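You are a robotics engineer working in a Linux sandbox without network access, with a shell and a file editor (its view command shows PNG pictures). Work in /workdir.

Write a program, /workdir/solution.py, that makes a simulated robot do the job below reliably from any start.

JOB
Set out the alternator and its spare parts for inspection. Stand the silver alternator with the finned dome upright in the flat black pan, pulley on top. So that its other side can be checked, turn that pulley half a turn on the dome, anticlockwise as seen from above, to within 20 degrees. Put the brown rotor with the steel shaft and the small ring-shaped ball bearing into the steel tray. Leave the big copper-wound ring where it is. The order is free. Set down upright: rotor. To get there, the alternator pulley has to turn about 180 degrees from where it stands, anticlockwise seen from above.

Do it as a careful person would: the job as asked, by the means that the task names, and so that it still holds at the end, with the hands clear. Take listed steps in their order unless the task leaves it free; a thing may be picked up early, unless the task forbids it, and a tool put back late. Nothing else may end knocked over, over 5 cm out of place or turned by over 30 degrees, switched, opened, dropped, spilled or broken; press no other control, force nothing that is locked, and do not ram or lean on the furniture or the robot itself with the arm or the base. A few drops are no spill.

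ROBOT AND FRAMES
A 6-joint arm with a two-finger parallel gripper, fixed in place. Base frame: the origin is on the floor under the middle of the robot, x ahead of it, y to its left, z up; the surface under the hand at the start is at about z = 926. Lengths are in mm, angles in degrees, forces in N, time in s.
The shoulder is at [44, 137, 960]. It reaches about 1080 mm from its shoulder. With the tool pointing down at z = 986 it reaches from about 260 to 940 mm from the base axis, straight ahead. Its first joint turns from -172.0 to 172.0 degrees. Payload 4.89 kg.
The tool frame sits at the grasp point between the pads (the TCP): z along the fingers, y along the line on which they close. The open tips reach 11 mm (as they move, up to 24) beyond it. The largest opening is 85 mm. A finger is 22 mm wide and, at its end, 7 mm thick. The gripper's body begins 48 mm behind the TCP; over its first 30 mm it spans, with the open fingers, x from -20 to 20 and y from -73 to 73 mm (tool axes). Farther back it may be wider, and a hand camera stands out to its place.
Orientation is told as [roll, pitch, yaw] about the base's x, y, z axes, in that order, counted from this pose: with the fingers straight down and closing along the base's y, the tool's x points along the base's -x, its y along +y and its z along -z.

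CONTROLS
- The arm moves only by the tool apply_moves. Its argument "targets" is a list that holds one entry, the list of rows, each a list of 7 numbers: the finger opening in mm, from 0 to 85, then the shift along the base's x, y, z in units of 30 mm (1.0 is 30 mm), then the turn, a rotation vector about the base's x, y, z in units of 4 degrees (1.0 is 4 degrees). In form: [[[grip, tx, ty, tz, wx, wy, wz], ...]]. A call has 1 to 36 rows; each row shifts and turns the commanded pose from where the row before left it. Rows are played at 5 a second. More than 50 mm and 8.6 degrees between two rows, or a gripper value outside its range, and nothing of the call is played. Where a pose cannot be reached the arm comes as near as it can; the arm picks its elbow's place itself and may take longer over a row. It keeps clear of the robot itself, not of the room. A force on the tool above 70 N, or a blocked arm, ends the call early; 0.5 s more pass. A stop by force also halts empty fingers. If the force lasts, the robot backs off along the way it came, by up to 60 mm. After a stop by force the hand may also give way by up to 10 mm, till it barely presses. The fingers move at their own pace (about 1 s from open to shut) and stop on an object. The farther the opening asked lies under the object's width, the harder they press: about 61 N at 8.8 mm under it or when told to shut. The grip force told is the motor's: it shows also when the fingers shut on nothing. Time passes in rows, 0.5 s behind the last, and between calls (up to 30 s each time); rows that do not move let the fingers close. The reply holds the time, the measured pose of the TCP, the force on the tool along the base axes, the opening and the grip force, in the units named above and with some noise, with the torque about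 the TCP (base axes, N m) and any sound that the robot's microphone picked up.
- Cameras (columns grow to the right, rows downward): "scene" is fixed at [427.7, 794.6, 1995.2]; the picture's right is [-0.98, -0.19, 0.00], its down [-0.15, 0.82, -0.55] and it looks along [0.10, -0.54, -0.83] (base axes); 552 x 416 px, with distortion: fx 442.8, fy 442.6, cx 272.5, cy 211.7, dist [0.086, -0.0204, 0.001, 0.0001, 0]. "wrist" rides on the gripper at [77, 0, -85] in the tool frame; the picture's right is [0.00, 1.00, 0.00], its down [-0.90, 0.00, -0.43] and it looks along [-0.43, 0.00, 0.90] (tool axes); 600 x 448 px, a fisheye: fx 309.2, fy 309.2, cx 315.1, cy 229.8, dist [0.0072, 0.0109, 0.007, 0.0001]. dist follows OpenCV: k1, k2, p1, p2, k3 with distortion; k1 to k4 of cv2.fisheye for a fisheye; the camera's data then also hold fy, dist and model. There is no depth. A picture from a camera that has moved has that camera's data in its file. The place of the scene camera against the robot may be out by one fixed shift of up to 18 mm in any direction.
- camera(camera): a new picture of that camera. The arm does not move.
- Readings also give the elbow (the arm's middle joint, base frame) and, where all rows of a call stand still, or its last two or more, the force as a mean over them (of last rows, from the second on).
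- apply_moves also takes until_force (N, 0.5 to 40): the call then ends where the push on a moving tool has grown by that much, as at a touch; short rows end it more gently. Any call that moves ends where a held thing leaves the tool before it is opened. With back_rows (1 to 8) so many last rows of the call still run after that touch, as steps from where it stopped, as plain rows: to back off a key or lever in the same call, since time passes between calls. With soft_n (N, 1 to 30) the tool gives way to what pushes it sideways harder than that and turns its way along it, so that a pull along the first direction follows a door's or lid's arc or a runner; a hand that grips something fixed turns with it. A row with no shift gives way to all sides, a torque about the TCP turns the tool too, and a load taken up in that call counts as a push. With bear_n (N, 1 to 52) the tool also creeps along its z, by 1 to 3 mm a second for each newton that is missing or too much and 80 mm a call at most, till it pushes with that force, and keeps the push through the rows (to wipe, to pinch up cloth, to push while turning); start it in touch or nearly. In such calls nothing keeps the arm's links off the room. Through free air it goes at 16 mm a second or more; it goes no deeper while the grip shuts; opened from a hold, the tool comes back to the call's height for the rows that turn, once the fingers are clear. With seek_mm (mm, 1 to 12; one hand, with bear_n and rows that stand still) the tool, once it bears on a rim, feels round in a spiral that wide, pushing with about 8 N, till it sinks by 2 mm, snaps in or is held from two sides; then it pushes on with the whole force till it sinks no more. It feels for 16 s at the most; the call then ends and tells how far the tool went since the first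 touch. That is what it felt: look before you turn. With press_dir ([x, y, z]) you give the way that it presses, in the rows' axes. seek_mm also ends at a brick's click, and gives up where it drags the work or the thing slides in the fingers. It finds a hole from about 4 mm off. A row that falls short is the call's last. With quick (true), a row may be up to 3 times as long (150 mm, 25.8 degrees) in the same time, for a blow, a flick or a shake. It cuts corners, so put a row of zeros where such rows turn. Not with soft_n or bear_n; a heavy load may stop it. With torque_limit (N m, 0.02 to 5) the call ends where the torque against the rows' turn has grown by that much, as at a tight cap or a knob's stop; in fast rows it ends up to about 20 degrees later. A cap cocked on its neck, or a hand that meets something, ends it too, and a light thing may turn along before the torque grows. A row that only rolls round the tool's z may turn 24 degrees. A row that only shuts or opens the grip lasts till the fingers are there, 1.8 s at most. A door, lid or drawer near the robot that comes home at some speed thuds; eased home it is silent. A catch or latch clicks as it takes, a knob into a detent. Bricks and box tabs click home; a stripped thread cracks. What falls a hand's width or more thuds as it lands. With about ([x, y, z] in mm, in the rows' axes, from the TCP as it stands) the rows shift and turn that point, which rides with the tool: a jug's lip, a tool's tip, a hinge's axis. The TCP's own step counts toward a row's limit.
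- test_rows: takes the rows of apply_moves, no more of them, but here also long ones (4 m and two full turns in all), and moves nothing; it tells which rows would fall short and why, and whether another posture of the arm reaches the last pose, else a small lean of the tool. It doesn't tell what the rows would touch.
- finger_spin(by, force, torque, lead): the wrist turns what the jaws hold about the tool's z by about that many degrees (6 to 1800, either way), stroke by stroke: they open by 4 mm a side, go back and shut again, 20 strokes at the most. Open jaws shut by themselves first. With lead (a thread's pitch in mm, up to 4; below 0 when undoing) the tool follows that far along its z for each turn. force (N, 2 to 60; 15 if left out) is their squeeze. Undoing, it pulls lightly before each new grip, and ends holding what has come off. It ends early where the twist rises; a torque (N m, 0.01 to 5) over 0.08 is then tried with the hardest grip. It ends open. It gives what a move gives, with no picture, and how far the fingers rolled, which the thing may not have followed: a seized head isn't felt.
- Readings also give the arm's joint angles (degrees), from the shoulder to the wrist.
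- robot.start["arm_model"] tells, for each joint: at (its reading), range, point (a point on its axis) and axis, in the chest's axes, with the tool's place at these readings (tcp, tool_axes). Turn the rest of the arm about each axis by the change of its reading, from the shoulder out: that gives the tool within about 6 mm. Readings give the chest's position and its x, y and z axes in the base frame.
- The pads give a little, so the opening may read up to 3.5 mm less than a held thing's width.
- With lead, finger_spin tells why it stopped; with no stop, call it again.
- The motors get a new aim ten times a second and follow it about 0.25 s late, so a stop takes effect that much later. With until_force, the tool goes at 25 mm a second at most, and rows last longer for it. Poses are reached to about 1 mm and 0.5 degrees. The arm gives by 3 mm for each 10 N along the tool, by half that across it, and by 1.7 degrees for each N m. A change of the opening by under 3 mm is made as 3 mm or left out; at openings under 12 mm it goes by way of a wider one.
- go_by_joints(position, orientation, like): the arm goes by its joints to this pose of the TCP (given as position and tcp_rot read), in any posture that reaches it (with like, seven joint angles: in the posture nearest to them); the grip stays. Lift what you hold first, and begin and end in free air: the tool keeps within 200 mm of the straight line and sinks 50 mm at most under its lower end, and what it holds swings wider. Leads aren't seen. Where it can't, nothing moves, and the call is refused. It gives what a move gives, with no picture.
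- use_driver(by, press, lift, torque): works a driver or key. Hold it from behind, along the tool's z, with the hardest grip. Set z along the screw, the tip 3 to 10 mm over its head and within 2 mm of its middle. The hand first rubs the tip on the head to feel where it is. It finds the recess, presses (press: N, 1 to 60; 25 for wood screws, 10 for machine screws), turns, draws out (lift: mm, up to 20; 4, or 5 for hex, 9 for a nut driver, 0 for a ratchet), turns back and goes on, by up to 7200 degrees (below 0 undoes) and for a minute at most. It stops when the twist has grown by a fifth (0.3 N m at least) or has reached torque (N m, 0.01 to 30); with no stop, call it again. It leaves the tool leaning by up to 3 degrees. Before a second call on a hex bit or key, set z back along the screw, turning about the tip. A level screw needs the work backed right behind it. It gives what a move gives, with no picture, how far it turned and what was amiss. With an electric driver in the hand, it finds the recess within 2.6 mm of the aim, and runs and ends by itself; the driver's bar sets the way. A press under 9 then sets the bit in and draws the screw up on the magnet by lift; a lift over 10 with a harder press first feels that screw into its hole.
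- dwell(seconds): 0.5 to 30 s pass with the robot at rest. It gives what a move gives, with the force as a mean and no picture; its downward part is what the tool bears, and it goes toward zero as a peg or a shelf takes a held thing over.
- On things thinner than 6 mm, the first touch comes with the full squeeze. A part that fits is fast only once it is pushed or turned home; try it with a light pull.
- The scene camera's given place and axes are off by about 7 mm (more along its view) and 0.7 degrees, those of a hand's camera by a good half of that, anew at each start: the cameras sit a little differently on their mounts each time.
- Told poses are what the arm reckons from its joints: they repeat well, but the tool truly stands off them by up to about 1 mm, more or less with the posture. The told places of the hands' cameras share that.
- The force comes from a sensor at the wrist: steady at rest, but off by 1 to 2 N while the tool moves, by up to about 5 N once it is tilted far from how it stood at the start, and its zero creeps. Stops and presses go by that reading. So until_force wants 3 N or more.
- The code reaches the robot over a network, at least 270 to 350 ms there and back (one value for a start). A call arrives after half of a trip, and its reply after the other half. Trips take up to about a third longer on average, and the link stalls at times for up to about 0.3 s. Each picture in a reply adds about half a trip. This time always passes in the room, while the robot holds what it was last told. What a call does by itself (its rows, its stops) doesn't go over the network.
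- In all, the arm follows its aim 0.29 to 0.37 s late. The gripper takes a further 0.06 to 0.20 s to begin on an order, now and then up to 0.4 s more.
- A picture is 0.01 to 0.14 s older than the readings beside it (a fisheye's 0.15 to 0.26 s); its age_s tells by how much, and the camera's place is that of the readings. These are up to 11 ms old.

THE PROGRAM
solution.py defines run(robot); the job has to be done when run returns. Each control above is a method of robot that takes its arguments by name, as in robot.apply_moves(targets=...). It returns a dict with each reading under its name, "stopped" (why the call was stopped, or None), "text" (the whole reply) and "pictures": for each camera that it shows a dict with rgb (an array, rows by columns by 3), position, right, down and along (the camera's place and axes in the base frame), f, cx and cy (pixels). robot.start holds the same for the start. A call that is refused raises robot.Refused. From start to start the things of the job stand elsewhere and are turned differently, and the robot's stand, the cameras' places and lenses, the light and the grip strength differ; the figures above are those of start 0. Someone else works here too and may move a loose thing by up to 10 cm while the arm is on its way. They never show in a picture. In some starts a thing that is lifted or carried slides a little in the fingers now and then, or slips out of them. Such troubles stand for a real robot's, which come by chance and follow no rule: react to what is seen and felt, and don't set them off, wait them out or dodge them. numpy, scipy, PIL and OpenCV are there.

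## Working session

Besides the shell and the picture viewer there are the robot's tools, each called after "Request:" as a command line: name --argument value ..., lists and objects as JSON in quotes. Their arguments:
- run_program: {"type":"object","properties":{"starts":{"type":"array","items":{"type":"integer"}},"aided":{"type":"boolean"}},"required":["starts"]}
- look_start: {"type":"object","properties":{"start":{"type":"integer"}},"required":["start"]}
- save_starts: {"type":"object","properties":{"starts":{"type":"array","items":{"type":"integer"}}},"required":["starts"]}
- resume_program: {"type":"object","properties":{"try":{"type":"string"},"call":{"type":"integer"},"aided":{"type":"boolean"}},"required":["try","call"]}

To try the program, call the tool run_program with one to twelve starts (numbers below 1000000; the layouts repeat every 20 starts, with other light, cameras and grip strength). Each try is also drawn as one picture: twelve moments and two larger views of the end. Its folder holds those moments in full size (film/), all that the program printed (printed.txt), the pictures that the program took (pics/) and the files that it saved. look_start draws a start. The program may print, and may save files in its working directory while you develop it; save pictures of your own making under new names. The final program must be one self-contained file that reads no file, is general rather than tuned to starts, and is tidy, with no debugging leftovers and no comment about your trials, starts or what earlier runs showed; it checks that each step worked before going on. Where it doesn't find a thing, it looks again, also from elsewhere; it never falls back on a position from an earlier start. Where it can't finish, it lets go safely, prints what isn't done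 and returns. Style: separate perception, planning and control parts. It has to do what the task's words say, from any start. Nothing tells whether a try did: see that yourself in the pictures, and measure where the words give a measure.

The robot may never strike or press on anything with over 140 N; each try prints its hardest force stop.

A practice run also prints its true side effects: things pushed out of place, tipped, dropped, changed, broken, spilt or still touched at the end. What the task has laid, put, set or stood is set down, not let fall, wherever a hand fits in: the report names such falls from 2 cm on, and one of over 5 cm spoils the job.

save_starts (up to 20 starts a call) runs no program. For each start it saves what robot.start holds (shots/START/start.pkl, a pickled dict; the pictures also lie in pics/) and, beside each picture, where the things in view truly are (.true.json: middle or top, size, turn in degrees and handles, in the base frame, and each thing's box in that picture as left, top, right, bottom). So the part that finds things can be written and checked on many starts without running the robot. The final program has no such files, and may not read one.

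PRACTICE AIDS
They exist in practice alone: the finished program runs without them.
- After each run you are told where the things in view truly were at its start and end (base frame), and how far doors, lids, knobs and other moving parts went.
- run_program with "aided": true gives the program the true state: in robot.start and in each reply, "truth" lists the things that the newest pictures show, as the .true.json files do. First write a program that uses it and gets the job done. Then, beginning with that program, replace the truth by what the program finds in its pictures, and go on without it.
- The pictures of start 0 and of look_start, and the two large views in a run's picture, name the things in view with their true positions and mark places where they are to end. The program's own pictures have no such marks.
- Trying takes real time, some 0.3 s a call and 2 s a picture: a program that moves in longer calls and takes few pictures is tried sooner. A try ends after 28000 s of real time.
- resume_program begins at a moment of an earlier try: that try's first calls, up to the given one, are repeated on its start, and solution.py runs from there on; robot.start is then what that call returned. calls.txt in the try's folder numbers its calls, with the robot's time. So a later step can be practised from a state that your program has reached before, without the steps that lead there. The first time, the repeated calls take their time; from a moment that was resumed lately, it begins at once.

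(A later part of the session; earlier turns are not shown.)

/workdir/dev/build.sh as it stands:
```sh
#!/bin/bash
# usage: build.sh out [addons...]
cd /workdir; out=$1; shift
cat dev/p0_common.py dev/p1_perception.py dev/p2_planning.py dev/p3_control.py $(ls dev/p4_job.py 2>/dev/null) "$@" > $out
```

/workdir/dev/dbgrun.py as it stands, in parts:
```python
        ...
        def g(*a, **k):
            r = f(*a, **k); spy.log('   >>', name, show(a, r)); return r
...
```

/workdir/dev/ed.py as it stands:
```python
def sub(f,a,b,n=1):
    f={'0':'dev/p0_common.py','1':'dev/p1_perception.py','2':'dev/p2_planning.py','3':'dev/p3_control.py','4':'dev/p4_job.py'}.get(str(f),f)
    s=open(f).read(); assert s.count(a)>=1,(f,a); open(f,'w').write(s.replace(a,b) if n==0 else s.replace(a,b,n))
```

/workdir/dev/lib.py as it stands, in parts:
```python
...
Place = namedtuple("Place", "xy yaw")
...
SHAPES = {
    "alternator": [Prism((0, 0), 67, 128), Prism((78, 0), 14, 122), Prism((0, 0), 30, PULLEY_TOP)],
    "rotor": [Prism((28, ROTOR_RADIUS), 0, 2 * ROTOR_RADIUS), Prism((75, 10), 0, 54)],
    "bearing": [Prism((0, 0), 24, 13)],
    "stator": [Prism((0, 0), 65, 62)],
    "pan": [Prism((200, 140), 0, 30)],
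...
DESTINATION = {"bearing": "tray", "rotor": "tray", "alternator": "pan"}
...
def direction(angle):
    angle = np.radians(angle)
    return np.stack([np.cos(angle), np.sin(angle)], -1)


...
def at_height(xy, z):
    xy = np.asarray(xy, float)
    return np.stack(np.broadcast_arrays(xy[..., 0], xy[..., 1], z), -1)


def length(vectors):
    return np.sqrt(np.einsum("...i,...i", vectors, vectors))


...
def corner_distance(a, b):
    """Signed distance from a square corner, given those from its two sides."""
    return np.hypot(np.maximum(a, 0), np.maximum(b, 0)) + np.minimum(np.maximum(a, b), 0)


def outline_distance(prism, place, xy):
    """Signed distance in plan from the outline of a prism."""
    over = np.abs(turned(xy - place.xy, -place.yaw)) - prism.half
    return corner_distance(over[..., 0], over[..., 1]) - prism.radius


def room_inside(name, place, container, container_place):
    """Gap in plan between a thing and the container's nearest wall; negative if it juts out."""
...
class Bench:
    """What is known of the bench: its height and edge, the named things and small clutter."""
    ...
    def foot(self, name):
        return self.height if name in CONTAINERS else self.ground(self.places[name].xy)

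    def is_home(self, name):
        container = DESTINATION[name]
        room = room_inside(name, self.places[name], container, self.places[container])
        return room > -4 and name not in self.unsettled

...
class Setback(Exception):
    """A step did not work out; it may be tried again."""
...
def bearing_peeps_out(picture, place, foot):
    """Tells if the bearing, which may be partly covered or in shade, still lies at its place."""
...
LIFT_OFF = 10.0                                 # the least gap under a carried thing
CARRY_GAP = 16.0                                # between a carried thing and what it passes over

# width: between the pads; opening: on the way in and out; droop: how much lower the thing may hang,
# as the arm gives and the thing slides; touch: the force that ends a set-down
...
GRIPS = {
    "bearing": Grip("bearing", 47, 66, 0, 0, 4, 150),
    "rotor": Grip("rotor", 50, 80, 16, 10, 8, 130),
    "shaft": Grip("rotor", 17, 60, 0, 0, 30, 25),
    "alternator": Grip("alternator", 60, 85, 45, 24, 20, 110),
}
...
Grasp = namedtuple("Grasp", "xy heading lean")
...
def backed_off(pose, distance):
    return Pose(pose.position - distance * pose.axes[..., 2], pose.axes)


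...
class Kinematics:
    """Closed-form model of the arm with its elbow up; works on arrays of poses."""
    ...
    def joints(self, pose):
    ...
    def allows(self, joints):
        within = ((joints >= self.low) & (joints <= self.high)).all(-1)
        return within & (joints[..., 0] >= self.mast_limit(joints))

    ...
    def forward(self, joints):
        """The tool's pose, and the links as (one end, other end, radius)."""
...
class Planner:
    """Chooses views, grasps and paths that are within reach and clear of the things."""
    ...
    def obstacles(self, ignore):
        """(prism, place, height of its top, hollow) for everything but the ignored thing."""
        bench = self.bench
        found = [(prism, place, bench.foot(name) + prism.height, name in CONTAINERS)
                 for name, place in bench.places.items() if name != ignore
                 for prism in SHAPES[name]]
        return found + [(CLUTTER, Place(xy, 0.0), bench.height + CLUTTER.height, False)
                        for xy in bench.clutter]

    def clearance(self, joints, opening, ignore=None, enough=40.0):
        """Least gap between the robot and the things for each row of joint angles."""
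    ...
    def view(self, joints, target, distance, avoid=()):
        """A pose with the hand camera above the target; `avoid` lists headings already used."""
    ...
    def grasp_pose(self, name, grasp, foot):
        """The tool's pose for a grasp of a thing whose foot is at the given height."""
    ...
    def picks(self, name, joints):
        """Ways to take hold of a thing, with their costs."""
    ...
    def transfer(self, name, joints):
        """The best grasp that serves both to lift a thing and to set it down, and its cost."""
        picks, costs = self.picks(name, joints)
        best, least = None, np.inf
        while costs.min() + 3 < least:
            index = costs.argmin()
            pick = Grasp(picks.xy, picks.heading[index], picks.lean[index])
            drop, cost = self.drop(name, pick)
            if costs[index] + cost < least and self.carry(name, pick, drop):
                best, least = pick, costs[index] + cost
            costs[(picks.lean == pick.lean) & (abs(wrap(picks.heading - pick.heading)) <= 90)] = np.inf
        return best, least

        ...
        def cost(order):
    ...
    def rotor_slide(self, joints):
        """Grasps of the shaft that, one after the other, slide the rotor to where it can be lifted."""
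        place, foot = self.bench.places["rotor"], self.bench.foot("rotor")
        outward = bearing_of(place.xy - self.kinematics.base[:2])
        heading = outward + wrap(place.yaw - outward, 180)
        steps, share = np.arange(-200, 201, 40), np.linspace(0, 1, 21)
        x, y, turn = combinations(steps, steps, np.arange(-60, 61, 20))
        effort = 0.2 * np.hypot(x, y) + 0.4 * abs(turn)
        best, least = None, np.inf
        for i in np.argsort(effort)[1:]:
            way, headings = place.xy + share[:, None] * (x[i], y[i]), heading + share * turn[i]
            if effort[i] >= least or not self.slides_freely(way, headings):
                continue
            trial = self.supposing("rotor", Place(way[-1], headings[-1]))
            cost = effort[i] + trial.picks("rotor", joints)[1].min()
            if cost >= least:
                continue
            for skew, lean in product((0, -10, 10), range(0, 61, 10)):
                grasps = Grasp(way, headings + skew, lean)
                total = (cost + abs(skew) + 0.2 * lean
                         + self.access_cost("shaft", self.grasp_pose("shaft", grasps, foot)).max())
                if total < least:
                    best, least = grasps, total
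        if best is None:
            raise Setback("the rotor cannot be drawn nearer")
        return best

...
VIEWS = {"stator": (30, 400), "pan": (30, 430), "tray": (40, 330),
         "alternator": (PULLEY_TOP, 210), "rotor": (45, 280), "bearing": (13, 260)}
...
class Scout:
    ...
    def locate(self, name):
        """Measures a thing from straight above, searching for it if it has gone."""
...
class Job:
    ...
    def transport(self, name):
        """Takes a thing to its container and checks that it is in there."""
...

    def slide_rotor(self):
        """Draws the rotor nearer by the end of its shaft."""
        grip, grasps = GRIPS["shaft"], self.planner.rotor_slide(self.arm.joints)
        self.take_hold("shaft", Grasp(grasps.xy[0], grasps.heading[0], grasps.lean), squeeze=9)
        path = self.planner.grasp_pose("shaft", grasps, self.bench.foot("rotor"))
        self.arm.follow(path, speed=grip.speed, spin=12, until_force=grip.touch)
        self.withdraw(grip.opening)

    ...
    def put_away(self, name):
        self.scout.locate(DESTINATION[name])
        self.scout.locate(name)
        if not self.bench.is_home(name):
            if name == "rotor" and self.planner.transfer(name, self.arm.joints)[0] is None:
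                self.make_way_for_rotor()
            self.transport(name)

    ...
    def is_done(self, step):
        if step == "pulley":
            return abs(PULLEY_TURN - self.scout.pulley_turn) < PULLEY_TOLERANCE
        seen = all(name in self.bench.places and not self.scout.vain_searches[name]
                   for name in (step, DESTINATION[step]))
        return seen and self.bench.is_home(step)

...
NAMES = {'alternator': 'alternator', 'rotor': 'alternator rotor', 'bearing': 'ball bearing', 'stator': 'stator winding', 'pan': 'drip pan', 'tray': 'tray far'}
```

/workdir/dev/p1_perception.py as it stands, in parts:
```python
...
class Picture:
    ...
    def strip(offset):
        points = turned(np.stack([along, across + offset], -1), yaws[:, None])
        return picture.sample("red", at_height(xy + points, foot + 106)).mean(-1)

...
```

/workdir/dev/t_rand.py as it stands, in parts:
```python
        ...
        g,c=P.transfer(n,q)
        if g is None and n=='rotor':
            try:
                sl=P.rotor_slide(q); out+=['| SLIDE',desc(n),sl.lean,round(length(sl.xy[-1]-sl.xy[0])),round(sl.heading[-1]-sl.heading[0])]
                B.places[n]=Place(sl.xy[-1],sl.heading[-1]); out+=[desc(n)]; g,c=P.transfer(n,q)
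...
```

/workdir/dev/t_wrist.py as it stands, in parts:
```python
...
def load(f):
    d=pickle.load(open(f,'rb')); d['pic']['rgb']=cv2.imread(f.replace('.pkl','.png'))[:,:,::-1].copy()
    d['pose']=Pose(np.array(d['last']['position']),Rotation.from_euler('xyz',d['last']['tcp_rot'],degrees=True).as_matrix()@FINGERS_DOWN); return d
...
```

```bash
cd /workdir && for s in 1 19; do echo "== $s"; awk '/slipped out/{f=1} {a[NR]=$0} f&&!d{for(i=NR-7;i<NR;i++)print a[i]; d=1} f' runs/013_start$s/log.txt | grep -E "TRUE|>>|PRINT|until" | cut -c1-200; done; grep -A7 "take_hold ('shaft" runs/013_start4/log.txt | tail -9 | cut -c1-200
```

```text
== 1
      TRUE alternator rotor [535.0, -329.0, 1036.0, 87.0, 1, 0]
      TRUE drip pan [208.0, -549.0, 932.0, -141.0, 0, 0]
      TRUE alternator rotor [434.0, -423.0, 972.0, 176.0, 180, 0]
      TRUE tray far [560.0, -206.0, 932.0, -50.0, 0, 0]
      TRUE ball bearing [515.0, -155.0, 938.0, -152.0, 0, 0]
      TRUE steel parts tray [560.0, -206.0, 948.0, -50.0, 0, 0]
PRINT Setback in putting the rotor into the tray: the rotor slipped out of the fingers.
   >> study ('tray', True, (array([ 556.7, -205.5]), -49.7, 'ERR', array([-3.3,  0.5])), 46, 0.0)
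   >> study ('rotor', True, (array([ 432.2, -422. ]), -183.8, 'ERR', array([-1.8,  1. ])), 58, 0.0)
   >> transfer ('rotor', (Grasp(xy=array([ 432.2, -422. ]), heading=np.float64(-273.75), lean=np.int64(0)), np.float64(4.1631717071649295)), None)
   >> transfer ('rotor', (Grasp(xy=array([ 432.2, -422. ]), heading=np.float64(-273.75), lean=np.int64(0)), np.float64(4.1631717071649295)), None)
103 apply 15 {'until_force': 10} t 234.0 [432.6, -423.6, 1005.9] [0.2, 0.0, -93.8] F [0.6, 0.6, 0.1] T [-0.09, 0.08, 0.02] w 80.5 0.1  
   >> take_hold ('rotor', Grasp(xy=array([ 432.1, -423.2]), heading=np.float64(-273.75), lean=np.int64(0)))
      TRUE alternator rotor [434.0, -423.0, 991.0, 176.0, 180, 0]
      TRUE alternator rotor [434.0, -423.0, 1038.0, 176.0, 179, 0]
      TRUE alternator rotor [569.0, -218.0, 1037.0, 161.0, 180, 0]
   >> container_moved False
111 apply 19 {'until_force': 8} t 253.5 [567.4, -218.9, 1010.6] [0.0, 0.0, -109.4] F [0.4, 0.7, -14.1] T [-0.18, 0.05, 0.01] w 50.0 58.2 stopped in row 19: the force on the tool changed by as much as 
      TRUE alternator rotor [568.0, -218.0, 976.0, 161.0, 180, 0]
112 apply 21 {'until_force': 8} t 255.0 [567.4, -218.9, 1010.6] [0.0, 0.0, -109.4] F [0.3, 0.9, -14.2] T [-0.25, 0.04, 0.01] w 50.0 58.5 stopped in row 3: the force on the tool changed by as much as w
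   >> study ('rotor', True, (array([ 566.5, -216.5]), 159.4, 'ERR', array([-1.5,  1.5])), 50, 0.0)
PRINT Not done: standing the alternator in the pan, turning the pulley.
== 19
      TRUE alternator rotor [716.0, -559.0, 1039.0, -167.0, 0, 0]
      TRUE alternator rotor [593.0, -223.0, 1038.0, -150.0, 1, 0]
      TRUE alternator rotor [593.0, -223.0, 977.0, -151.0, 0, 0]
PRINT Setback in putting the rotor into the tray: the rotor slipped out of the fingers.
   >> study ('tray', True, (array([ 604.1, -181.6]), 31.2, 'ERR', array([1.1, 2.4])), 19, 0.0)
   >> study ('rotor', True, (array([ 593.8, -220.9]), -151.9, 'ERR', array([0.8, 2.1])), 20, 0.0)
   >> transfer ('rotor', (Grasp(xy=array([ 593.8, -220.9]), heading=np.float64(-61.875), lean=np.int64(0)), np.float64(4.341104917694381)), None)
   >> transfer ('rotor', (Grasp(xy=array([ 593.8, -220.9]), heading=np.float64(-61.875), lean=np.int64(0)), np.float64(4.341104917694381)), None)
86 apply 14 {'until_force': 10} t 189.2 [594.0, -221.5, 1011.4] [0.0, -0.1, 118.1] F [0.3, 0.2, -0.5] T [-0.03, 0.02, -0.02] w 80.4 0.1  
   >> take_hold ('rotor', Grasp(xy=array([ 593.9, -222.2]), heading=np.float64(-61.875), lean=np.int64(0)))
      TRUE alternator rotor [595.0, -222.0, 997.0, -151.0, 0, 0]
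      TRUE alternator rotor [595.0, -222.0, 1037.0, -151.0, 0, 0]
      TRUE alternator rotor [592.0, -191.0, 1037.0, -148.0, 0, 0]
   >> container_moved False
94 apply 19 {'until_force': 8} t 206.7 [590.8, -189.2, 1012.2] [0.0, 0.0, 121.2] F [0.5, -0.7, -16.0] T [0.02, 0.12, 0.02] w 50.0 46.9 stopped in row 18: the force on the tool changed by as much as wa
      TRUE alternator rotor [592.0, -190.0, 977.0, -148.0, 0, 0]
95 apply 22 {'until_force': 8} t 208.1 [591.0, -189.2, 1012.2] [0.0, 0.0, 121.2] F [-0.1, -1.1, -15.6] T [0.07, 0.06, -0.01] w 50.0 46.7 stopped in row 3: the force on the tool changed by as much as w
   >> study ('rotor', True, (array([ 592., -188.]), -150.0, 'ERR', array([-0.,  2.])), 20, 0.0)
PRINT Not done: standing the alternator in the pan, turning the pulley.
--
   >> take_hold ('shaft', Grasp(xy=array([ 696.8, -820.6]), heading=np.float64(-75.62499999999997), lean=30))
59 apply 21 {'until_force': 30} t 163.0 [622.0, -686.7, 990.0] [-0.5, 30.2, 104.1] F [3.6, -5.6, 1.6] T [0.15, -0.27, 0.03] w 16.0 45.7  
      TRUE alternator rotor [636.0, -741.0, 983.0, 104.0, 0, 0]
60 apply 21 {'until_force': 30} t 168.2 [561.9, -606.8, 989.6] [-0.2, 29.7, 104.1] F [2.4, -4.3, 0.9] T [0.25, -0.31, 0.07] w 16.0 45.7  
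      TRUE alternator rotor [576.0, -662.0, 984.0, 104.0, 0, 0]
61 apply 3  t 171.2 [561.9, -607.1, 989.7] [-0.5, 29.3, 104.0] F [0.02, -0.56, -0.51] T [0.04, -0.03, -0.01] w 60.8 0.0  
62 apply 7  t 173.7 [551.7, -572.8, 1049.6] [0.1, 29.8, 104.3] F [-0.4, -0.5, -0.3] T [0.04, -0.08, 0.0] w 60.8 0.1  
63 apply 8  t 176.3 [628.7, -721.2, 1134.7] [1.0, 30.5, 110.4] F [-0.1, -0.3, -1.0] T [-0.03, -0.04, 0.0] w 85.0 0.1  
```

```bash
cd /workdir && for s in 3 9; do echo "== $s"; awk '/slipped out/{f=1} {a[NR]=$0} f&&!d{for(i=NR-5;i<NR;i++)print a[i]; d=1} f' runs/013_start$s/log.txt | grep -E "TRUE|>>|PRINT|until|camera" | grep -v "'tray'" | sed 's/ camera .*/ cam/' | cut -c1-170 | tr '\n' '~' | sed 's/ cam~/ /g' | tr '~' '\n' | head -34; done
```

```text
== 3
      TRUE alternator rotor [430.0, -324.0, 983.0, 5.0, 90, 0]
      TRUE tray far [425.0, -302.0, 932.0, -84.0, 0, 0]
      TRUE ball bearing [416.0, -234.0, 939.0, -121.0, 0, 0]
      TRUE steel parts tray [425.0, -302.0, 948.0, -84.0, 0, 0]
PRINT Setback in putting the rotor into the tray: the rotor slipped out of the fingers.
79 82    >> study ('rotor', False, (array([ 431.7, -391.2]), -45.2, 'ERR', array([  1.7, -67.2])), 18, 0.0)
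85    >> study ('rotor', False, (array([ 431.7, -391.2]), -45.2, 'ERR', array([  1.7, -67.2])), 19, 0.0)
86 89 92 95 98    >> study ('rotor', False, (array([ 428.5, -319.2]), 80.6, 'ERR', array([-1.5,  4.8])), 13, 0.0)
101 104 107    >> study ('rotor', True, (array([ 420.3, -315.8]), 95.6, 'ERR', array([-9.7,  8.2])), 15, 0.0)
   >> search (('rotor',), True)
110    >> study ('rotor', False, (array([ 420.3, -315.8]), 95.6, 'ERR', array([-9.7,  8.2])), 18, 0.0)
113    >> study ('rotor', True, (array([ 426. , -330.6]), -82.5, 'ERR', array([-4. , -6.6])), 16, 0.0)
   >> transfer ('rotor', (Grasp(xy=array([ 426. , -330.6]), heading=np.float64(-172.5), lean=np.int64(0)), np.float64(1.1539777405769045)), None)
   >> transfer ('rotor', (Grasp(xy=array([ 426. , -330.6]), heading=np.float64(-172.5), lean=np.int64(0)), np.float64(1.1539777405769045)), None)
116 PRINT Setback in putting the rotor into the tray: the rotor is not where it was measured.
119 122    >> study ('rotor', True, (array([ 423.7, -332. ]), -88.1, 'ERR', array([-6.3, -8. ])), 18, 0.0)
   >> transfer ('rotor', (Grasp(xy=array([ 423.7, -332. ]), heading=np.float64(-178.125), lean=np.int64(0)), np.float64(1.0254571305575322)), None)
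   >> transfer ('rotor', (Grasp(xy=array([ 423.7, -332. ]), heading=np.float64(-178.125), lean=np.int64(0)), np.float64(1.0254571305575322)), None)
125 PRINT Setback in putting the rotor into the tray: the rotor is not where it was measured.
128 131    >> study ('rotor', True, (array([ 423.8, -331.3]), -88.1, 'ERR', array([-6.2, -7.3])), 16, 0.0)
   >> transfer ('rotor', (Grasp(xy=array([ 423.8, -331.3]), heading=np.float64(-178.125), lean=np.int64(0)), np.float64(1.0327405048505085)), None)
   >> transfer ('rotor', (Grasp(xy=array([ 423.8, -331.3]), heading=np.float64(-178.125), lean=np.int64(0)), np.float64(1.0327405048505085)), None)
134 135 apply 15 {'until_force': 10} t 267.3 [419.7, -331.5, 1031.9] [0.2, -0.1, 2.3] F [-0.2, 1.9, -1.1] T [-0.03, -0.02, -0.01] w 80.4 1.0 stopped in row 13: the force on t
      TRUE alternator rotor [431.0, -324.0, 983.0, 3.0, 90, 0]
      TRUE alternator rotor [469.0, -324.0, 978.0, 4.0, 89, 0]
      TRUE alternator rotor [473.0, -320.0, 977.0, 4.0, 90, 0]
PRINT Setback in putting the rotor into the tray: the fingers closed to 0 mm, which is not the rotor.
142 145    >> study ('rotor', True, (array([ 473.6, -320.1]), 5.6, 'ERR', array([ 0.6, -0.1])), 7, 0.0)
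   >> transfer ('rotor', (Grasp(xy=array([ 473.6, -320.1]), heading=np.float64(-84.375), lean=np.int64(0)), np.float64(5.5053512720975615)), None)
   >> transfer ('rotor', (Grasp(xy=array([ 473.6, -320.1]), heading=np.float64(-84.375), lean=np.int64(0)), np.float64(5.5053512720975615)), None)
148 149 apply 14 {'until_force': 10} t 295.5 [473.7, -320.4, 1012.0] [-0.2, -0.2, 95.8] F [-0.3, 0.2, 0.3] T [-0.02, -0.04, 0.01] w 80.0 0.1  
   >> take_hold ('rotor', Grasp(xy=array([ 472.9, -319.8]), heading=np.float64(-84.375), lean=np.int64(0)))
      TRUE alternator rotor [474.0, -320.0, 996.0, 5.0, 90, 0]
      TRUE alternator rotor [474.0, -320.0, 1038.0, 5.0, 90, 0]
== 9
      TRUE ball bearing [650.0, -429.0, 994.0, -173.0, 0, 0]
      TRUE ball bearing [569.0, -309.0, 994.0, -173.0, 0, 0]
      TRUE ball bearing [563.0, -302.0, 959.0, -140.0, 90, 0]
PRINT Setback in putting the bearing into the tray: the bearing slipped out of the fingers.
58 61    >> study ('bearing', False, (array([ 569.7, -308.7]), 0.1, 'ERR', array([ 6.7, -6.7])), 32, 0.0)
64    >> study ('bearing', False, (array([ 569.7, -308.7]), 0.1, 'ERR', array([ 6.7, -6.7])), 36, 0.0)
65 68 71 74    >> study ('bearing', False, (array([ 226. , -236.4]), 0.0, 'ERR', array([-337. ,   65.6])), 36, 0.0)
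77 80 83    >> study ('bearing', False, (array([ 752., -701.]), 0.0, 'ERR', array([ 189., -399.])), 36, 0.0)
86 89    >> study ('bearing', False, (array([ 745.2, -719.5]), 0.0, 'ERR', array([ 182.2, -417.5])), 36, 0.0)
92 95 98 101 104    >> study ('bearing', False, (array([ 804.7, -661.2]), 0.0, 'ERR', array([ 241.7, -359.2])), 36, 0.0)
107 110    >> study ('bearing', False, (array([ 404.7, -838.2]), 0.0, 'ERR', array([-158.3, -536.2])), 36, 0.0)
114 117    >> study ('bearing', False, (array([ 761.2, -682. ]), 0.0, 'ERR', array([ 198.2, -380. ])), 36, 0.0)
120 123 126 129    >> study ('bearing', False, (array([ 334.7, -921.7]), 0.0, 'ERR', array([-228.3, -619.7])), 36, 0.0)
      TRUE valve cover oil cap [1182.0, 287.0, 1007.0, -133.0, 0, 0]
132 135 138    >> study ('bearing', False, (array([ 401. , -914.2]), 0.0, 'ERR', array([-162. , -612.2])), 36, 0.0)
141    >> study ('bearing', False, (array([776.5, -33. ]), 0.0, 'ERR', array([213.5, 268.9])), 36, 0.0)
144    >> study ('bearing', True, (array([ 269.8, -698. ]), 0.0, 'ERR', array([-293.2, -396. ])), 36, 0.0)
   >> search (('bearing',), True)
147    >> study ('bearing', True, (array([ 269.8, -698. ]), 0.0, 'ERR', array([-293.2, -396. ])), 36, 0.0)
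   >> transfer ('bearing', (Grasp(xy=array([ 269.8, -698. ]), heading=np.int64(20), lean=np.int64(0)), np.float64(22.450534888927976)), None)
150 PRINT Setback in putting the bearing into the tray: the bearing is not where it was measured.
153 156    >> study ('bearing', True, (array([ 269.8, -698. ]), 0.0, 'ERR', array([-293.2, -396. ])), 30, 0.0)
   >> transfer ('bearing', (Grasp(xy=array([ 269.8, -698. ]), heading=np.int64(20), lean=np.int64(0)), np.float64(20.928534888927974)), None)
159 PRINT Setback in putting the bearing into the tray: the bearing is not where it was measured.
162 165    >> study ('bearing', True, (array([ 269.8, -698. ]), 0.0, 'ERR', array([-293.2, -396. ])), 29, 0.0)
   >> transfer ('bearing', (Grasp(xy=array([ 269.8, -698. ]), heading=np.int64(20), lean=np.int64(0)), np.float64(20.924534888927976)), None)
168 PRINT Setback in putting the bearing into the tray: the bearing is not where it was measured.
171 174    >> study ('bearing', True, (array([ 269.8, -698. ]), 0.0, 'ERR', array([-293.2, -396. ])), 29, 0.0)
   >> transfer ('bearing', (Grasp(xy=array([ 269.8, -698. ]), heading=np.int64(20), lean=np.int64(0)), np.float64(20.916816138927974)), None)
177 PRINT Setback in putting the bearing into the tray: the bearing is not where it was measured.
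180 183    >> study ('bearing', True, (array([ 269.8, -698. ]), 0.0, 'ERR', array([-293.2, -396. ])), 30, 0.0)
   >> transfer ('bearing', (Grasp(xy=array([ 269.8, -698. ]), heading=np.int64(20), lean=np.int64(0)), np.float64(20.922534888927974)), None)
186 PRINT Setback in putting the bearing into the tray: the bearing is not where it was measured.
PRINT Not done: putting the bearing into the tray, putting the rotor into the tray, standing the alternator in the pan, turning the pulley.
```

```bash
cd /workdir && python - <<'EOF'
import sys; sys.path.insert(0,'dev')
from ed import sub
sub(1,'''        if not place and name == "bearing" and foot > bench.height:
''','''        if not place and name == "bearing" and bench.is_home(name):
''')
sub(0,'''        container = DESTINATION[name]
        room = room_inside(name, self.places[name], container, self.places[container])
        return room > -4 and name not in self.unsettled
''','''        container = DESTINATION[name]
        return (self.knows(name, container) and name not in self.unsettled
                and room_inside(name, self.places[name], container, self.places[container]) > -4)
''')
sub(0,'''    def inset(self, xy):''','''    def knows(self, *names):
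        return all(name in self.places for name in names)

    def inset(self, xy):''')
sub(0,'''return name in self.places and outline_distance''','''return self.knows(name) and outline_distance''')
sub(1,'''            place = guess if bearing_peeps_out(picture, guess, foot) else None
''','''            known = bench.places[name]
            place = known if bearing_peeps_out(picture, known, bench.foot(name)) else None
''')
sub(4,'''        seen = all(name in self.bench.places and not self.scout.vain_searches[name]
                   for name in (step, DESTINATION[step]))
        return seen and self.bench.is_home(step)
''','''        lost = any(self.scout.vain_searches[name] for name in (step, DESTINATION[step]))
        return self.bench.is_home(step) and not lost
''')
sub(2,'''        first, second = ["bearing", "rotor"], ["rotor", "bearing"]
        return first if cost(first) <= cost(second) + 8 else second
''','''        usual = ["bearing", "rotor"]
        swap = self.bench.knows("tray", *usual) and cost(usual) > cost(usual[::-1]) + 8
        return usual[::-1] if swap else usual
''')
EOF
dev/build.sh dev/lib.py dev/dbg.py; export OMP_NUM_THREADS=1 OPENBLAS_NUM_THREADS=1
(python dev/t_rand.py 'range(39,150)' > /tmp/r0.txt 2>&1 & python dev/t_rand.py 'range(188,300)' > /tmp/r1.txt 2>&1; wait); cat /tmp/r0.txt /tmp/r1.txt | grep -c ^ok; cat /tmp/r0.txt /tmp/r1.txt | grep -v ^ok;  cat /tmp/r0.txt /tmp/r1.txt | grep SLIDE
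```

```text
Still running in the background as job /tmp/bash_jobs.1000/1051a1e69fc8 (pid 4740).
```

```bash
cat /tmp/bash_jobs.1000/1051a1e69fc8/stdout /tmp/bash_jobs.1000/1051a1e69fc8/stderr | cut -c1-200; cat /tmp/r0.txt /tmp/r1.txt | python -c "
import sys,re
for l in sys.stdin:
    for n,a,b,c in re.findall(r'\| (\w{3}) (-?\d+) (\d+) (\d+)',l):
        if int(b)-abs(int(a))>40 or int(c)>45 or int(a)<-20: print(l.strip()[:170]); break
" | head -30
```

```text
223
ok 51 7 | bea 22 33 2 | SLIDE rot(r1018 b-16 y-16) 30 204 -20 rot(r842 b-22 y-29) | rot 0 0 2 | alt 32 36 0 | st 0 180.0 9.2
ok 56 7 | bea 14 18 1 | SLIDE rot(r1051 b-19 y39) 40 204 0 rot(r850 b-22 y41) | rot 2 4 3 | alt 0 0 0 | st 0 180.0 10.5
ok 71 19 | bea 0 0 1 | SLIDE rot(r992 b-40 y8) 20 170 0 rot(r823 b-39 y7) | rot 0 1 3 | alt 32 34 1 | st 0 180.0 6.2
ok 87 12 | bea 34 38 3 | SLIDE rot(r978 b-36 y-4) 20 144 0 rot(r834 b-37 y5) | rot 0 2 2 | alt 44 48 0 | st 0 180.0 10.0
ok 93 19 | bea -2 3 2 | SLIDE rot(r994 b-45 y-8) 20 170 0 rot(r824 b-45 y-18) | rot 0 0 2 | alt 34 35 0 | st 0 180.0 14.7
ok 98 6 | bea 0 0 1 | SLIDE rot(r1062 b-37 y-8) 40 226 0 rot(r838 b-34 y-20) | rot 0 1 4 | alt 34 38 0 | st 0 180.0 17.3
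ok 101 6 | bea 0 0 2 | SLIDE rot(r964 b-37 y27) 10 40 20 rot(r940 b-35 y45) | rot 38 43 3 | alt -2 3 0 | st 0 180.0 31.9
ok 103 11 | bea 0 0 2 | SLIDE rot(r1040 b-45 y-22) 40 233 0 rot(r816 b-49 y-18) | rot 0 1 2 | alt 42 46 0 | st 0 180.0 8.4
ok 111 9 | bea 28 30 3 | SLIDE rot(r1006 b-40 y3) 20 170 0 rot(r837 b-39 y2) | rot 8 8 1 | alt 42 44 1 | st 0 180.0 7.2
ok 208 17 | bea 24 30 1 | SLIDE rot(r1020 b-43 y23) 30 170 0 rot(r850 b-43 y23) | rot 2 3 1 | alt 64 71 4 | st 0 180.0 6.9
ok 238 13 | bea 40 42 3 | SLIDE rot(r993 b-44 y8) 20 170 0 rot(r823 b-44 y8) | rot 0 0 3 | alt 48 53 0 | st 0 180.0 5.8
ok 279 11 | bea 8 11 1 | SLIDE rot(r960 b-49 y0) 10 144 0 rot(r817 b-48 y-2) | rot 0 1 2 | alt 28 30 0 | st 0 180.0 5.6
ok 289 13 | bea 22 25 1 | SLIDE rot(r1042 b-41 y29) 40 200 0 rot(r847 b-38 y26) | rot 8 9 1 | alt 14 15 2 | st 0 180.0 11.1
ok 299 16 | bea 24 28 3 | SLIDE rot(r1069 b-40 y-89) 0 170 0 rot(r900 b-40 y89) | rot 10 15 2 | alt -4 7 0 | st 0 180.0 24.9
ok 41 13 | bea 34 41 1 | rot 50 94 1 | alt 62 69 2 | st 0 180.0 5.6
ok 83 14 | bea 0 0 1 | rot 8 11 2 | alt -22 33 0 | st 0 180.0 9.5
ok 129 11 | bea 0 0 3 | rot 62 111 2 | alt 38 42 0 | st 0 180.0 10.6
ok 130 14 | bea 48 56 3 | rot 58 102 1 | alt 50 53 1 | st 0 180.0 5.3
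ok 138 12 | bea 0 0 4 | rot -24 103 2 | alt 22 26 0 | st 0 180.0 25.0
ok 192 16 | bea 0 0 1 | rot 40 85 3 | alt 26 28 1 | st 0 180.0 11.2
ok 217 14 | bea 0 0 4 | rot 54 101 7 | alt 28 32 0 | st 0 180.0 11.4
ok 225 17 | bea 46 50 1 | rot 62 106 1 | alt 30 32 0 | st 0 180.0 5.8
ok 228 13 | bea 0 0 3 | rot 60 132 2 | alt 30 31 1 | st 0 180.0 5.6
ok 230 11 | bea 24 27 2 | rot 60 107 3 | alt 30 32 1 | st 0 180.0 3.9
ok 261 9 | bea 30 32 2 | rot -50 79 2 | alt 52 58 0 | st 0 180.0 5.6
ok 281 10 | bea 0 0 2 | rot -28 42 1 | alt 34 37 0 | st 0 180.0 11.8
```

```bash
cd /workdir && python - <<'EOF'
import sys; sys.path.insert(0,'dev')
from ed import sub
sub(2,'''        """Grasps of the shaft that, one after the other, slide the rotor to where it can be lifted."""''','''        """Grasps of the shaft that, in turn, slide the rotor to where it is easier to lift."""''')
sub(2,'''        best, least = None, np.inf
        for i in np.argsort(effort)[1:]:''','''        best, least = None, self.picks("rotor", joints)[1].min()
        for i in np.argsort(effort):''')
sub(2,'''        if best is None:
            raise Setback("the rotor cannot be drawn nearer")
''','')
sub(4,'''    def slide_rotor(self):
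        """Draws the rotor nearer by the end of its shaft."""
        grip, grasps = GRIPS["shaft"], self.planner.rotor_slide(self.arm.joints)
''','''    def slide_rotor(self, grasps):
        """Draws the rotor nearer by the end of its shaft."""
        grip = GRIPS["shaft"]
''')
sub(4,'''        bench = self.bench
        if self.is_done("bearing") and length(bench.places["bearing"].xy - bench.places["tray"].xy) < 60:
            self.scout.locate("bearing")
            self.transport("bearing")
        else:
            self.slide_rotor()
''','''        places = self.bench.places
        if self.is_done("bearing") and length(places["bearing"].xy - places["tray"].xy) < 50:
            self.scout.locate("bearing")
            self.transport("bearing")
        elif grasps := self.planner.rotor_slide(self.arm.joints):
            self.slide_rotor(grasps)
''')
sub(4,'''self.planner.transfer(name, self.arm.joints)[0] is None:''','''self.planner.transfer(name, self.arm.joints)[1] > AWKWARD:''')
sub(2,'''CARRY_GAP = 16.0                                # between a carried thing and what it passes over
''','''CARRY_GAP = 16.0                                # between a carried thing and what it passes over
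AWKWARD = 80.0                                  # cost of a grasp that is better avoided
''')
sub('dev/t_rand.py','''        if g is None and n=='rotor':
            try:
                sl=P.rotor_slide(q); out''','''        if c>AWKWARD and n=='rotor':
            try:
                sl=P.rotor_slide(q)
                if not sl: raise Setback
                out''')
EOF
dev/build.sh dev/lib.py dev/dbg.py; export OMP_NUM_THREADS=1 OPENBLAS_NUM_THREADS=1
cat > dev/t_max.py <<'EOF'
import sys; sys.path.insert(0,'/workdir/dev')
from lib import *
d=pickle.load(open('shots/3/start.pkl','rb')); K=Kinematics(d); q=np.delete(d['joint angles'],2)
for n in ('bearing','alternator'):
  out=[]
  for r in (200,240,280,320,1060,1075,1090,1105,1120,1135,1150):
    B=Bench(926,{n:Place(K.base[:2]+r*direction(-33),0)}); P=Planner(K,B); g,c=P.picks(n,q)
    try: P.view(q,at_height(B.places[n].xy,B.height+VIEWS[n][0]),VIEWS[n][1]); v=''
    except Setback: v='noview'
    out+=[(r,int(g.lean[c.argmin()]),float(c.min().round()),v)]
  print(n,out)
EOF
(python dev/t_max.py > /tmp/a.txt; python dev/t_rand.py '[41,129,130,138,192,217,228]' >> /tmp/a.txt ) & python dev/t_plan.py > /tmp/b.txt; wait; cat /tmp/a.txt /tmp/b.txt | cut -c1-220
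```

```text
bearing [(200, 0, 17.0, ''), (240, 0, 14.0, ''), (280, 0, 11.0, ''), (320, 0, 7.0, ''), (1060, 46, 52.0, ''), (1075, 50, 58.0, ''), (1090, 58, 68.0, ''), (1105, -60, inf, ''), (1120, -60, inf, ''), (1135, -60, inf, ''), 
alternator [(200, 0, 0.0, ''), (240, 0, 0.0, ''), (280, 0, 0.0, ''), (320, 0, 0.0, ''), (1060, 56, 63.0, ''), (1075, 64, 71.0, ''), (1090, -60, inf, ''), (1105, -60, inf, ''), (1120, -60, inf, ''), (1135, -60, inf, ''), 
ok 41 13 | bea 34 41 1 | SLIDE rot(r975 b-40 y13) 20 144 0 rot(r837 b-37 y10) | rot 6 6 1 | alt 62 69 2 | st 0 180.0 8.8
ok 129 11 | bea 0 0 3 | SLIDE rot(r954 b-55 y2) 10 126 0 rot(r833 b-53 y0) | rot 0 1 1 | alt 38 42 0 | st 0 180.0 12.6
ok 130 14 | bea 48 56 3 | SLIDE rot(r981 b-31 y15) 20 165 0 rot(r825 b-34 y18) | rot 0 1 1 | alt 50 53 1 | st 0 180.0 10.5
ok 138 12 | bea 0 0 4 | SLIDE rot(r872 b-39 y-25) 10 40 0 rot(r847 b-37 y-28) | rot -2 4 2 | alt 22 26 0 | st 0 180.0 23.8
ok 192 16 | bea 0 0 1 | SLIDE rot(r944 b-46 y-8) 10 113 0 rot(r831 b-46 y-17) | rot 0 0 3 | alt 26 28 1 | st 0 180.0 17.5
ok 217 14 | bea 0 0 4 | SLIDE rot(r1040 b-33 y41) 50 200 0 rot(r840 b-33 y40) | rot -2 4 3 | alt 28 32 0 | st 0 180.0 21.4
ok 228 13 | bea 0 0 3 | rot 60 132 2 | alt 30 31 1 | st 0 180.0 24.3
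0 | bea lean 0 c 0 1 [-67.   0.] [56. 56.] | rot lean 32 c 33 13 [25.  0.] [66. 66.] | alt lean 14 c 16 9 [-84.  15.] [70. 70.] | st -20 90.0 25.9
1 | bea lean 0 c 0 2 [-67.   0.] [56. 56.] | rot lean 16 c 20 4 [17. -0.] [51.5 66. ] | alt lean 26 c 30 0 [-0.  0.] [47.3 70. ] | st 0 180.0 4.4
2 | bea lean 0 c 1 2 [67. -0.] [56. 56.] | rot lean 8 c 11 3 [-8.  9.] [66. 66.] | alt lean 0 c 0 4 [56.  0.] [70. 70.] | st -5 90.0 2.7
3 | bea lean 4 c 6 1 [-67.   0.] [56. 56.] | rot lean 12 c 13 4 [17.  0.] [58.7 66. ] | alt lean 12 c 14 1 [0. 0.] [43.5 70. ] | st 0 180.0 3.2
4 | bea lean 0 c 0 1 [-67.   0.] [56. 56.] | rot lean 32 c 37 2 [17. -0.] [41.8 66. ] | alt lean 40 c 41 1 [-0.  0.] [56.7 70. ] | st 0 180.0 4.7
5 | bea lean 0 c 0 2 [-67.   0.] [56. 56.] | rot lean 2 c 2 6 [0. 9.] [66. 66.] | alt lean 0 c 0 5 [84. 15.] [70. 70.] | st 0 180.0 2.3
6 | bea lean 0 c 0 2 [-67.   0.] [56. 56.] | rot lean 14 c 18 1 [ 8. -0.] [51.5 66. ] | alt lean 32 c 36 0 [0. 0.] [47.3 70. ] | st 0 180.0 2.5
7 | bea lean 8 c 10 4 [-50.  26.] [56. 56.] | rot lean 12 c 14 1 [17.  0.] [63.6 66. ] | alt lean 18 c 20 1 [-0.  0.] [47.3 70. ] | st 0 180.0 2.8
8 | bea lean 0 c 0 1 [67.  0.] [56. 56.] | rot lean 10 c 11 7 [-8.  0.] [66. 66.] | alt lean 0 c 0 2 [-28. -15.] [70. 70.] | st -5 90.0 4.7
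9 | bea lean 0 c 0 1 [-67.   0.] [56. 56.] | rot lean 24 c 30 1 [17. -0.] [46.6 66. ] | alt lean 28 c 30 0 [-0.  0.] [49.2 70. ] | st 0 180.0 5.5
10 | bea lean 0 c 1 2 [-67.  -0.] [56. 56.] | rot lean 0 c 1 1 [ 8. -0.] [66. 66.] | alt lean 52 c 55 0 [-0.  0.] [68.1 70. ] | st 0 180.0 3.5
11 | bea lean 0 c 0 2 [-67.   0.] [56. 56.] | rot lean 0 c 2 1 [8. 0.] [66. 66.] | alt lean 10 c 12 1 [0. 0.] [54.8 70. ] | st 0 180.0 2.1
12 | bea lean 0 c 0 4 [-67.  -0.] [78. 78.] | rot lean -2 c 4 1 [ 8. -0.] [66. 66.] | alt lean 52 c 56 0 [-0.  0.] [66.2 70. ] | st 0 180.0 2.9
13 | bea lean 0 c 0 1 [-67.   0.] [56. 56.] | rot lean 0 c 0 4 [17. -0.] [66. 66.] | alt lean 12 c 13 0 [-0.  0.] [43.5 70. ] | st 0 180.0 5.1
14 | bea lean 48 c 175 2 [-59. -26.] [43.9 56. ] | rot lean 0 c 1 1 [8. 0.] [66. 66.] | alt lean 32 c 35 0 [-0.  0.] [49.2 70. ] | st 0 180.0 1.1
15 | bea lean 20 c 26 3 [59.  0.] [51.2 56. ] | rot lean 8 c 11 5 [-17.   0.] [46.6 66. ] | alt lean 28 c 32 0 [0. 0.] [45.4 70. ] | st 0 180.0 1.5
16 | bea lean 12 c 14 4 [67.  9.] [56. 56.] | rot lean 8 c 13 2 [-17.   0.] [53.9 66. ] | alt lean 36 c 38 1 [0. 0.] [56.7 70. ] | st 0 180.0 3.5
17 | bea lean 4 c 5 1 [-67.   0.] [56. 56.] | rot lean 36 c 52 3 [17.  0.] [63.6 66. ] | alt lean 20 c 22 1 [-0.  0.] [43.5 70. ] | st 0 180.0 3.8
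18 | bea lean 28 c 33 2 [67.  9.] [51.2 56. ] | rot lean 0 c 0 1 [-8. -0.] [66. 66.] | alt lean 40 c 43 0 [0. 0.] [52.9 70. ] | st 0 180.0 3.4
19 | bea lean 36 c 43 1 [ 67. -18.] [56. 56.] | rot lean 4 c 6 1 [-8. -0.] [63.6 66. ] | alt lean 42 c 44 1 [-0.  0.] [62.4 70. ] | st 0 180.0 3.0
```

```bash
cd /workdir && grep -h -E "transfer \(.bearing|study \(.stator" runs/01[01]_start{14,114}/log.txt 2>/dev/null| cut -c1-200; grep -h -A9 "transfer (.bearing" runs/011_start14/log.txt | cut -c1-190 | tail -9; cat > dev/t_c.py <<'EOF'
import sys; sys.path.insert(0,'/workdir/dev')
from lib import *
T={t['name']:t for t in json.load(open(f'shots/14/pics/000_scene.true.json'))['things'][::-1]}; print(list(T))
d=pickle.load(open('shots/14/start.pkl','rb')); K=Kinematics(d); q=np.delete(d['joint angles'],2)
L=pickle.load(open('dev/layouts2.pkl','rb'))
for s in (14,19,18,15):
  for dh in (-8,0,12):
    B=Bench(L[s]['alternator'][2]-64+dh,{n:Place(np.array(L[s][m][:2]),L[s][m][3]) for n,m in NAMES.items()}); P=Planner(K,B)
    g,c=P.picks('bearing',q); o=np.argsort(c)[:5]; print(s,B.height,[(int(g.heading[i]),int(g.lean[i]),int(c[i])) for i in o], np.isfinite(c).sum())
EOF
python dev/t_c.py; for s in 14 34 54 3 23 43; do python -c "
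import json;print([t['foot_top_z'] for t in json.load(open('shots/$s/pics/000_scene.true.json'))['things'] if t['name']=='alternator'])"; done
```

```text
   >> study ('stator', True, (array([ 868.1, -359. ]), 0.0, 'ERR', array([2.1, 2. ])), 28, 0.0)
   >> transfer ('bearing', (Grasp(xy=array([1064.8, -384.5]), heading=np.int64(-15), lean=np.int64(48)), np.float64(182.8470186205063)), None)
41 apply 6  t 99.1 [1003.7, -368.3, 991.8] [0.0, 47.8, 164.8] F [1.7, -0.2, 0.7] T [0.0, 0.29, 0.01] w 85.2 0.0  
42 apply 3  t 100.7 [1003.6, -368.4, 992.0] [0.0, 47.7, 164.8] F [1.7, -0.08, 1.0] T [-0.03, 0.31, -0.04] w 85.2 0.1  
43 camera {'camera': 'wrist'}
44 apply 14 {'until_force': 10} t 105.2 [1054.0, -380.3, 944.1] [-0.1, 48.2, 165.1] F [1.5, 1.1, 1.7] T [-0.09, 0.37, -0.15] w 66.5 0.1  
45 apply 3  t 107.3 [1053.9, -380.5, 945.1] [0.0, 48.3, 165.2] F [2.07, -0.02, 2.48] T [0.1, 0.38, -0.03] w 47.5 44.0  
      TRUE ball bearing [1064.0, -383.0, 929.0, -120.0, 0, 0]
   >> take_hold ('bearing', Grasp(xy=array([1064.5, -384.6]), heading=np.int64(-15), lean=np.int64(48)))
46 apply 5  t 109.4 [1054.2, -380.8, 954.0] [0.0, 48.3, 165.1] F [1.3, 0.7, 0.1] T [-0.07, 0.28, -0.09] w 47.5 43.3  
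      TRUE ball bearing [1064.0, -384.0, 938.0, -120.0, 0, 0]
['steel parts tray', 'ball bearing', 'tray far', 'alternator rotor', 'alternator pulley', 'drip pan', 'alternator']
[[922.0, 1050.0]]
[[922.0, 1050.0]]
[[922.0, 1050.0]]
[[928.0, 1056.0]]
[[928.0, 1056.0]]
[[928.0, 1056.0]]Traceback (most recent call last):
  File "/workdir/dev/t_c.py", line 9, in <module>
    g,c=P.picks('bearing',q); o=np.argsort(c)[:5]; print(s,B.height,[(int(g.heading[i]),int(g.lean[i]),int(c[i])) for i in o], np.isfinite(c).sum())
                                                                                                       ~~~^^^^^^
OverflowError: cannot convert float infinity to integer
```

```bash
cd /workdir && cat > dev/t_c.py <<'EOF'
import sys; sys.path.insert(0,'/workdir/dev')
from lib import *
d=pickle.load(open('shots/14/start.pkl','rb')); K=Kinematics(d); q=np.delete(d['joint angles'],2)
L=pickle.load(open('dev/layouts2.pkl','rb'))
s=14
B=Bench(L[s]['alternator'][2]-64,{n:Place(np.array(L[s][m][:2]),L[s][m][3]) for n,m in NAMES.items()}); P=Planner(K,B)
g,c=P.picks('bearing',q); o=np.argsort(c)[:5]; print(s,B.height,[(int(g.heading[i]),int(g.lean[i]),c[i].round()) for i in o], np.isfinite(c).sum())
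st=B.places['stator']
for h,lean in ((-15,46),(-15,48),(-15,50),(-15,54),(-5,50),(0,54),(-35,48),(-40,50),(-45,54),(-50,58),(-30,48)):
  pose=P.grasp_pose('bearing',Grasp(g.xy,h,lean),B.height)
  for back in (0,25,70):
    j=K.joints(backed_off(pose,back)); _,links=K.forward(j); out=[]
    for a,b,r in links:
        p=a+np.linspace(0,1,30)[:,None]*(b-a); out.append((corner_distance(outline_distance(SHAPES['stator'][0],st,p[:,:2]),p[:,2]-B.height-62)-r).min())
    print(h,lean,back,j,K.allows(j),np.array(out),P.clearance(j[None],66,'bearing'))
EOF
python dev/t_c.py; ls runs/011_start14/film
```

```text
14 922.0 [(-15, 48, np.float64(175.0)), (175, 38, np.float64(inf)), (175, 40, np.float64(inf)), (175, 42, np.float64(inf)), (175, 44, np.float64(inf))] 1
-15 46 0 [-30.9  79.8   8.9 133.5  78.6 168.8] True [347.9 339.   44.6  20.2  14.1  47. ] [7.3]
-15 46 25 [-31.3  71.   24.4 140.2  78.4 168.5] True [375.8 367.3  67.   40.   35.5  64.4] [21.4]
-15 46 70 [-31.9  61.5  38.6 144.9  77.9 168.1] True [421.7 413.5 108.8  80.2  76.6  95.6] [39.6]
-15 48 0 [-31.1  77.5  15.  139.3  78.1 169.1] True [353.5 344.7  41.   11.6   6.1  42.1] [0.6]
-15 48 25 [-31.4  70.   27.8 144.6  77.9 168.9] True [379.7 371.2  63.2  32.   28.   58.8] [15.2]
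-15 48 70 [-32.1  60.9  41.5 149.1  77.4 168.4] True [425.2 417.  105.   73.   69.8  88.9] [34.8]
-15 50 0 [-31.2  76.2  18.9 144.   77.7 169.4] True [357.  348.3  38.3   3.1  -1.4  37. ] [-4.7]
-15 50 25 [-31.5  69.4  30.5 148.7  77.4 169.2] True [382.3 373.9  60.1  24.4  21.1  53. ] [9.6]
-15 50 70 [-32.2  60.4  44.1 153.2  76.9 168.7] True [427.5 419.4 101.7  66.2  63.5  81.9] [29.9]
-15 54 0 [-31.4  75.   24.2 152.   76.8 170.2] True [360.4 351.9  35.3 -12.5 -13.3  26.2] [-13.3]
-15 54 25 [-31.8  68.7  34.8 156.3  76.5 170. ] True [384.7 376.4  56.2  11.    9.9  40.9] [2.1]
-15 54 70 [-32.5  60.   48.2 161.   75.9 169.5] True [429.1 421.1  97.   54.5  53.   67.4] [20.3]
-5 50 0 [-33.3  78.5  13.8 138.7  68.7 160.9] True [345.4 337.4  59.9   5.2  -2.6  37. ] [-21.]
-5 50 25 [-33.9  70.8  27.1 144.2  68.3 160.5] True [370.6 362.6  81.5  23.8  18.4  53. ] [-0.7]
-5 50 70 [-35.   61.7  41.1 148.7  67.5 159.6] True [414.5 406.5 122.9  63.9  60.3  81.9] [30.6]
0 54 0 [-34.6  78.7  15.9 143.1  62.6 157.9] True [342.1 334.1  70.8 -11.4 -18.5  26.2] [-38.4]
0 54 25 [-35.4  71.4  28.6 148.3  62.1 157.3] True [365.4 357.4  91.5   8.6   4.4  40.9] [-19.6]
0 54 70 [-36.9  62.4  42.6 152.8  61.  156.2] True [407.4 399.4 131.9  51.   48.5  67.4] [16.7]
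-35 48 0 [ -26.7   83.     3.6  134.4   96.1 -174.4] False [355.9 338.5  12.5  10.5  29.3  48. ] [1.5]
-35 48 25 [ -26.6   72.4   23.1  143.2   96.3 -174.3] False [384.9 367.5  33.5  30.7  50.8  62.7] [25.4]
-35 48 70 [ -26.2   62.7   38.   148.4   96.5 -174.1] False [431.2 413.8  73.7  71.6  91.4  92.4] [26.1]
-40 50 0 [ -25.6   85.4    0.   134.5  101.  -170.6] False [357.9 336.5   2.5   2.1  36.6  48. ] [-15.8]
-40 50 25 [ -25.3   73.4   22.3  144.8  101.2 -170.4] True [385.8 364.1  22.3  21.7  56.7  62.1] [22.]
-40 50 70 [ -24.7   63.7   37.6  150.3  101.7 -170. ] True [431.5 409.   62.   61.9  96.3  91.2] [22.3]
-45 54 0 [ -24.3   86.6    0.   138.7  106.6 -167.5] False [362.6 336.  -15.4 -15.4  45.6  46.2] [-24.8]
-45 54 25 [ -23.8   74.9   22.1  149.   107.  -167.2] True [386.8 359.2   3.7   3.7  64.2  59.6] [3.7]
-45 54 70 [ -22.9   65.1   37.9  155.   107.7 -166.6] True [431.1 401.7  44.2  43.2 102.   88. ] [17.4]
-50 58 0 [ -22.9   87.8    0.   142.8  112.7 -164.8] False [368.2 335.8 -32.1 -33.2  59.2  47.8] [-33.8]
-50 58 25 [ -22.3   78.    18.4  151.2  113.3 -164.4] True [384.4 350.  -13.1 -15.9  75.4  61.7] [-15.9]
-50 58 70 [ -21.    67.7   36.   158.1  114.3 -163.6] True [426.6 389.6  29.1  24.2 111.7  89.6] [16.6]
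-30 48 0 [ -27.8   79.2   11.5  138.7   91.6 -178.5] False [359.  344.7  16.7  10.5  21.   44.4] [10.5]
-30 48 25 [ -27.8   71.    25.9  144.9   91.7 -178.5] False [386.  372.   38.6  31.4  43.   59.8] [25.1]
-30 48 70 [ -27.7   61.7   40.2  149.8   91.7 -178.4] False [432.3 418.6  79.7  73.2  84.2  89.6] [27.6]
00_0s.png
01_23s.png
02_46s.png
03_70s.png
04_88s.png
05_105s.png
06_124s.png
07_150s.png
08_179s.png
09_223s.png
10_266s.png
11_296s.png
```

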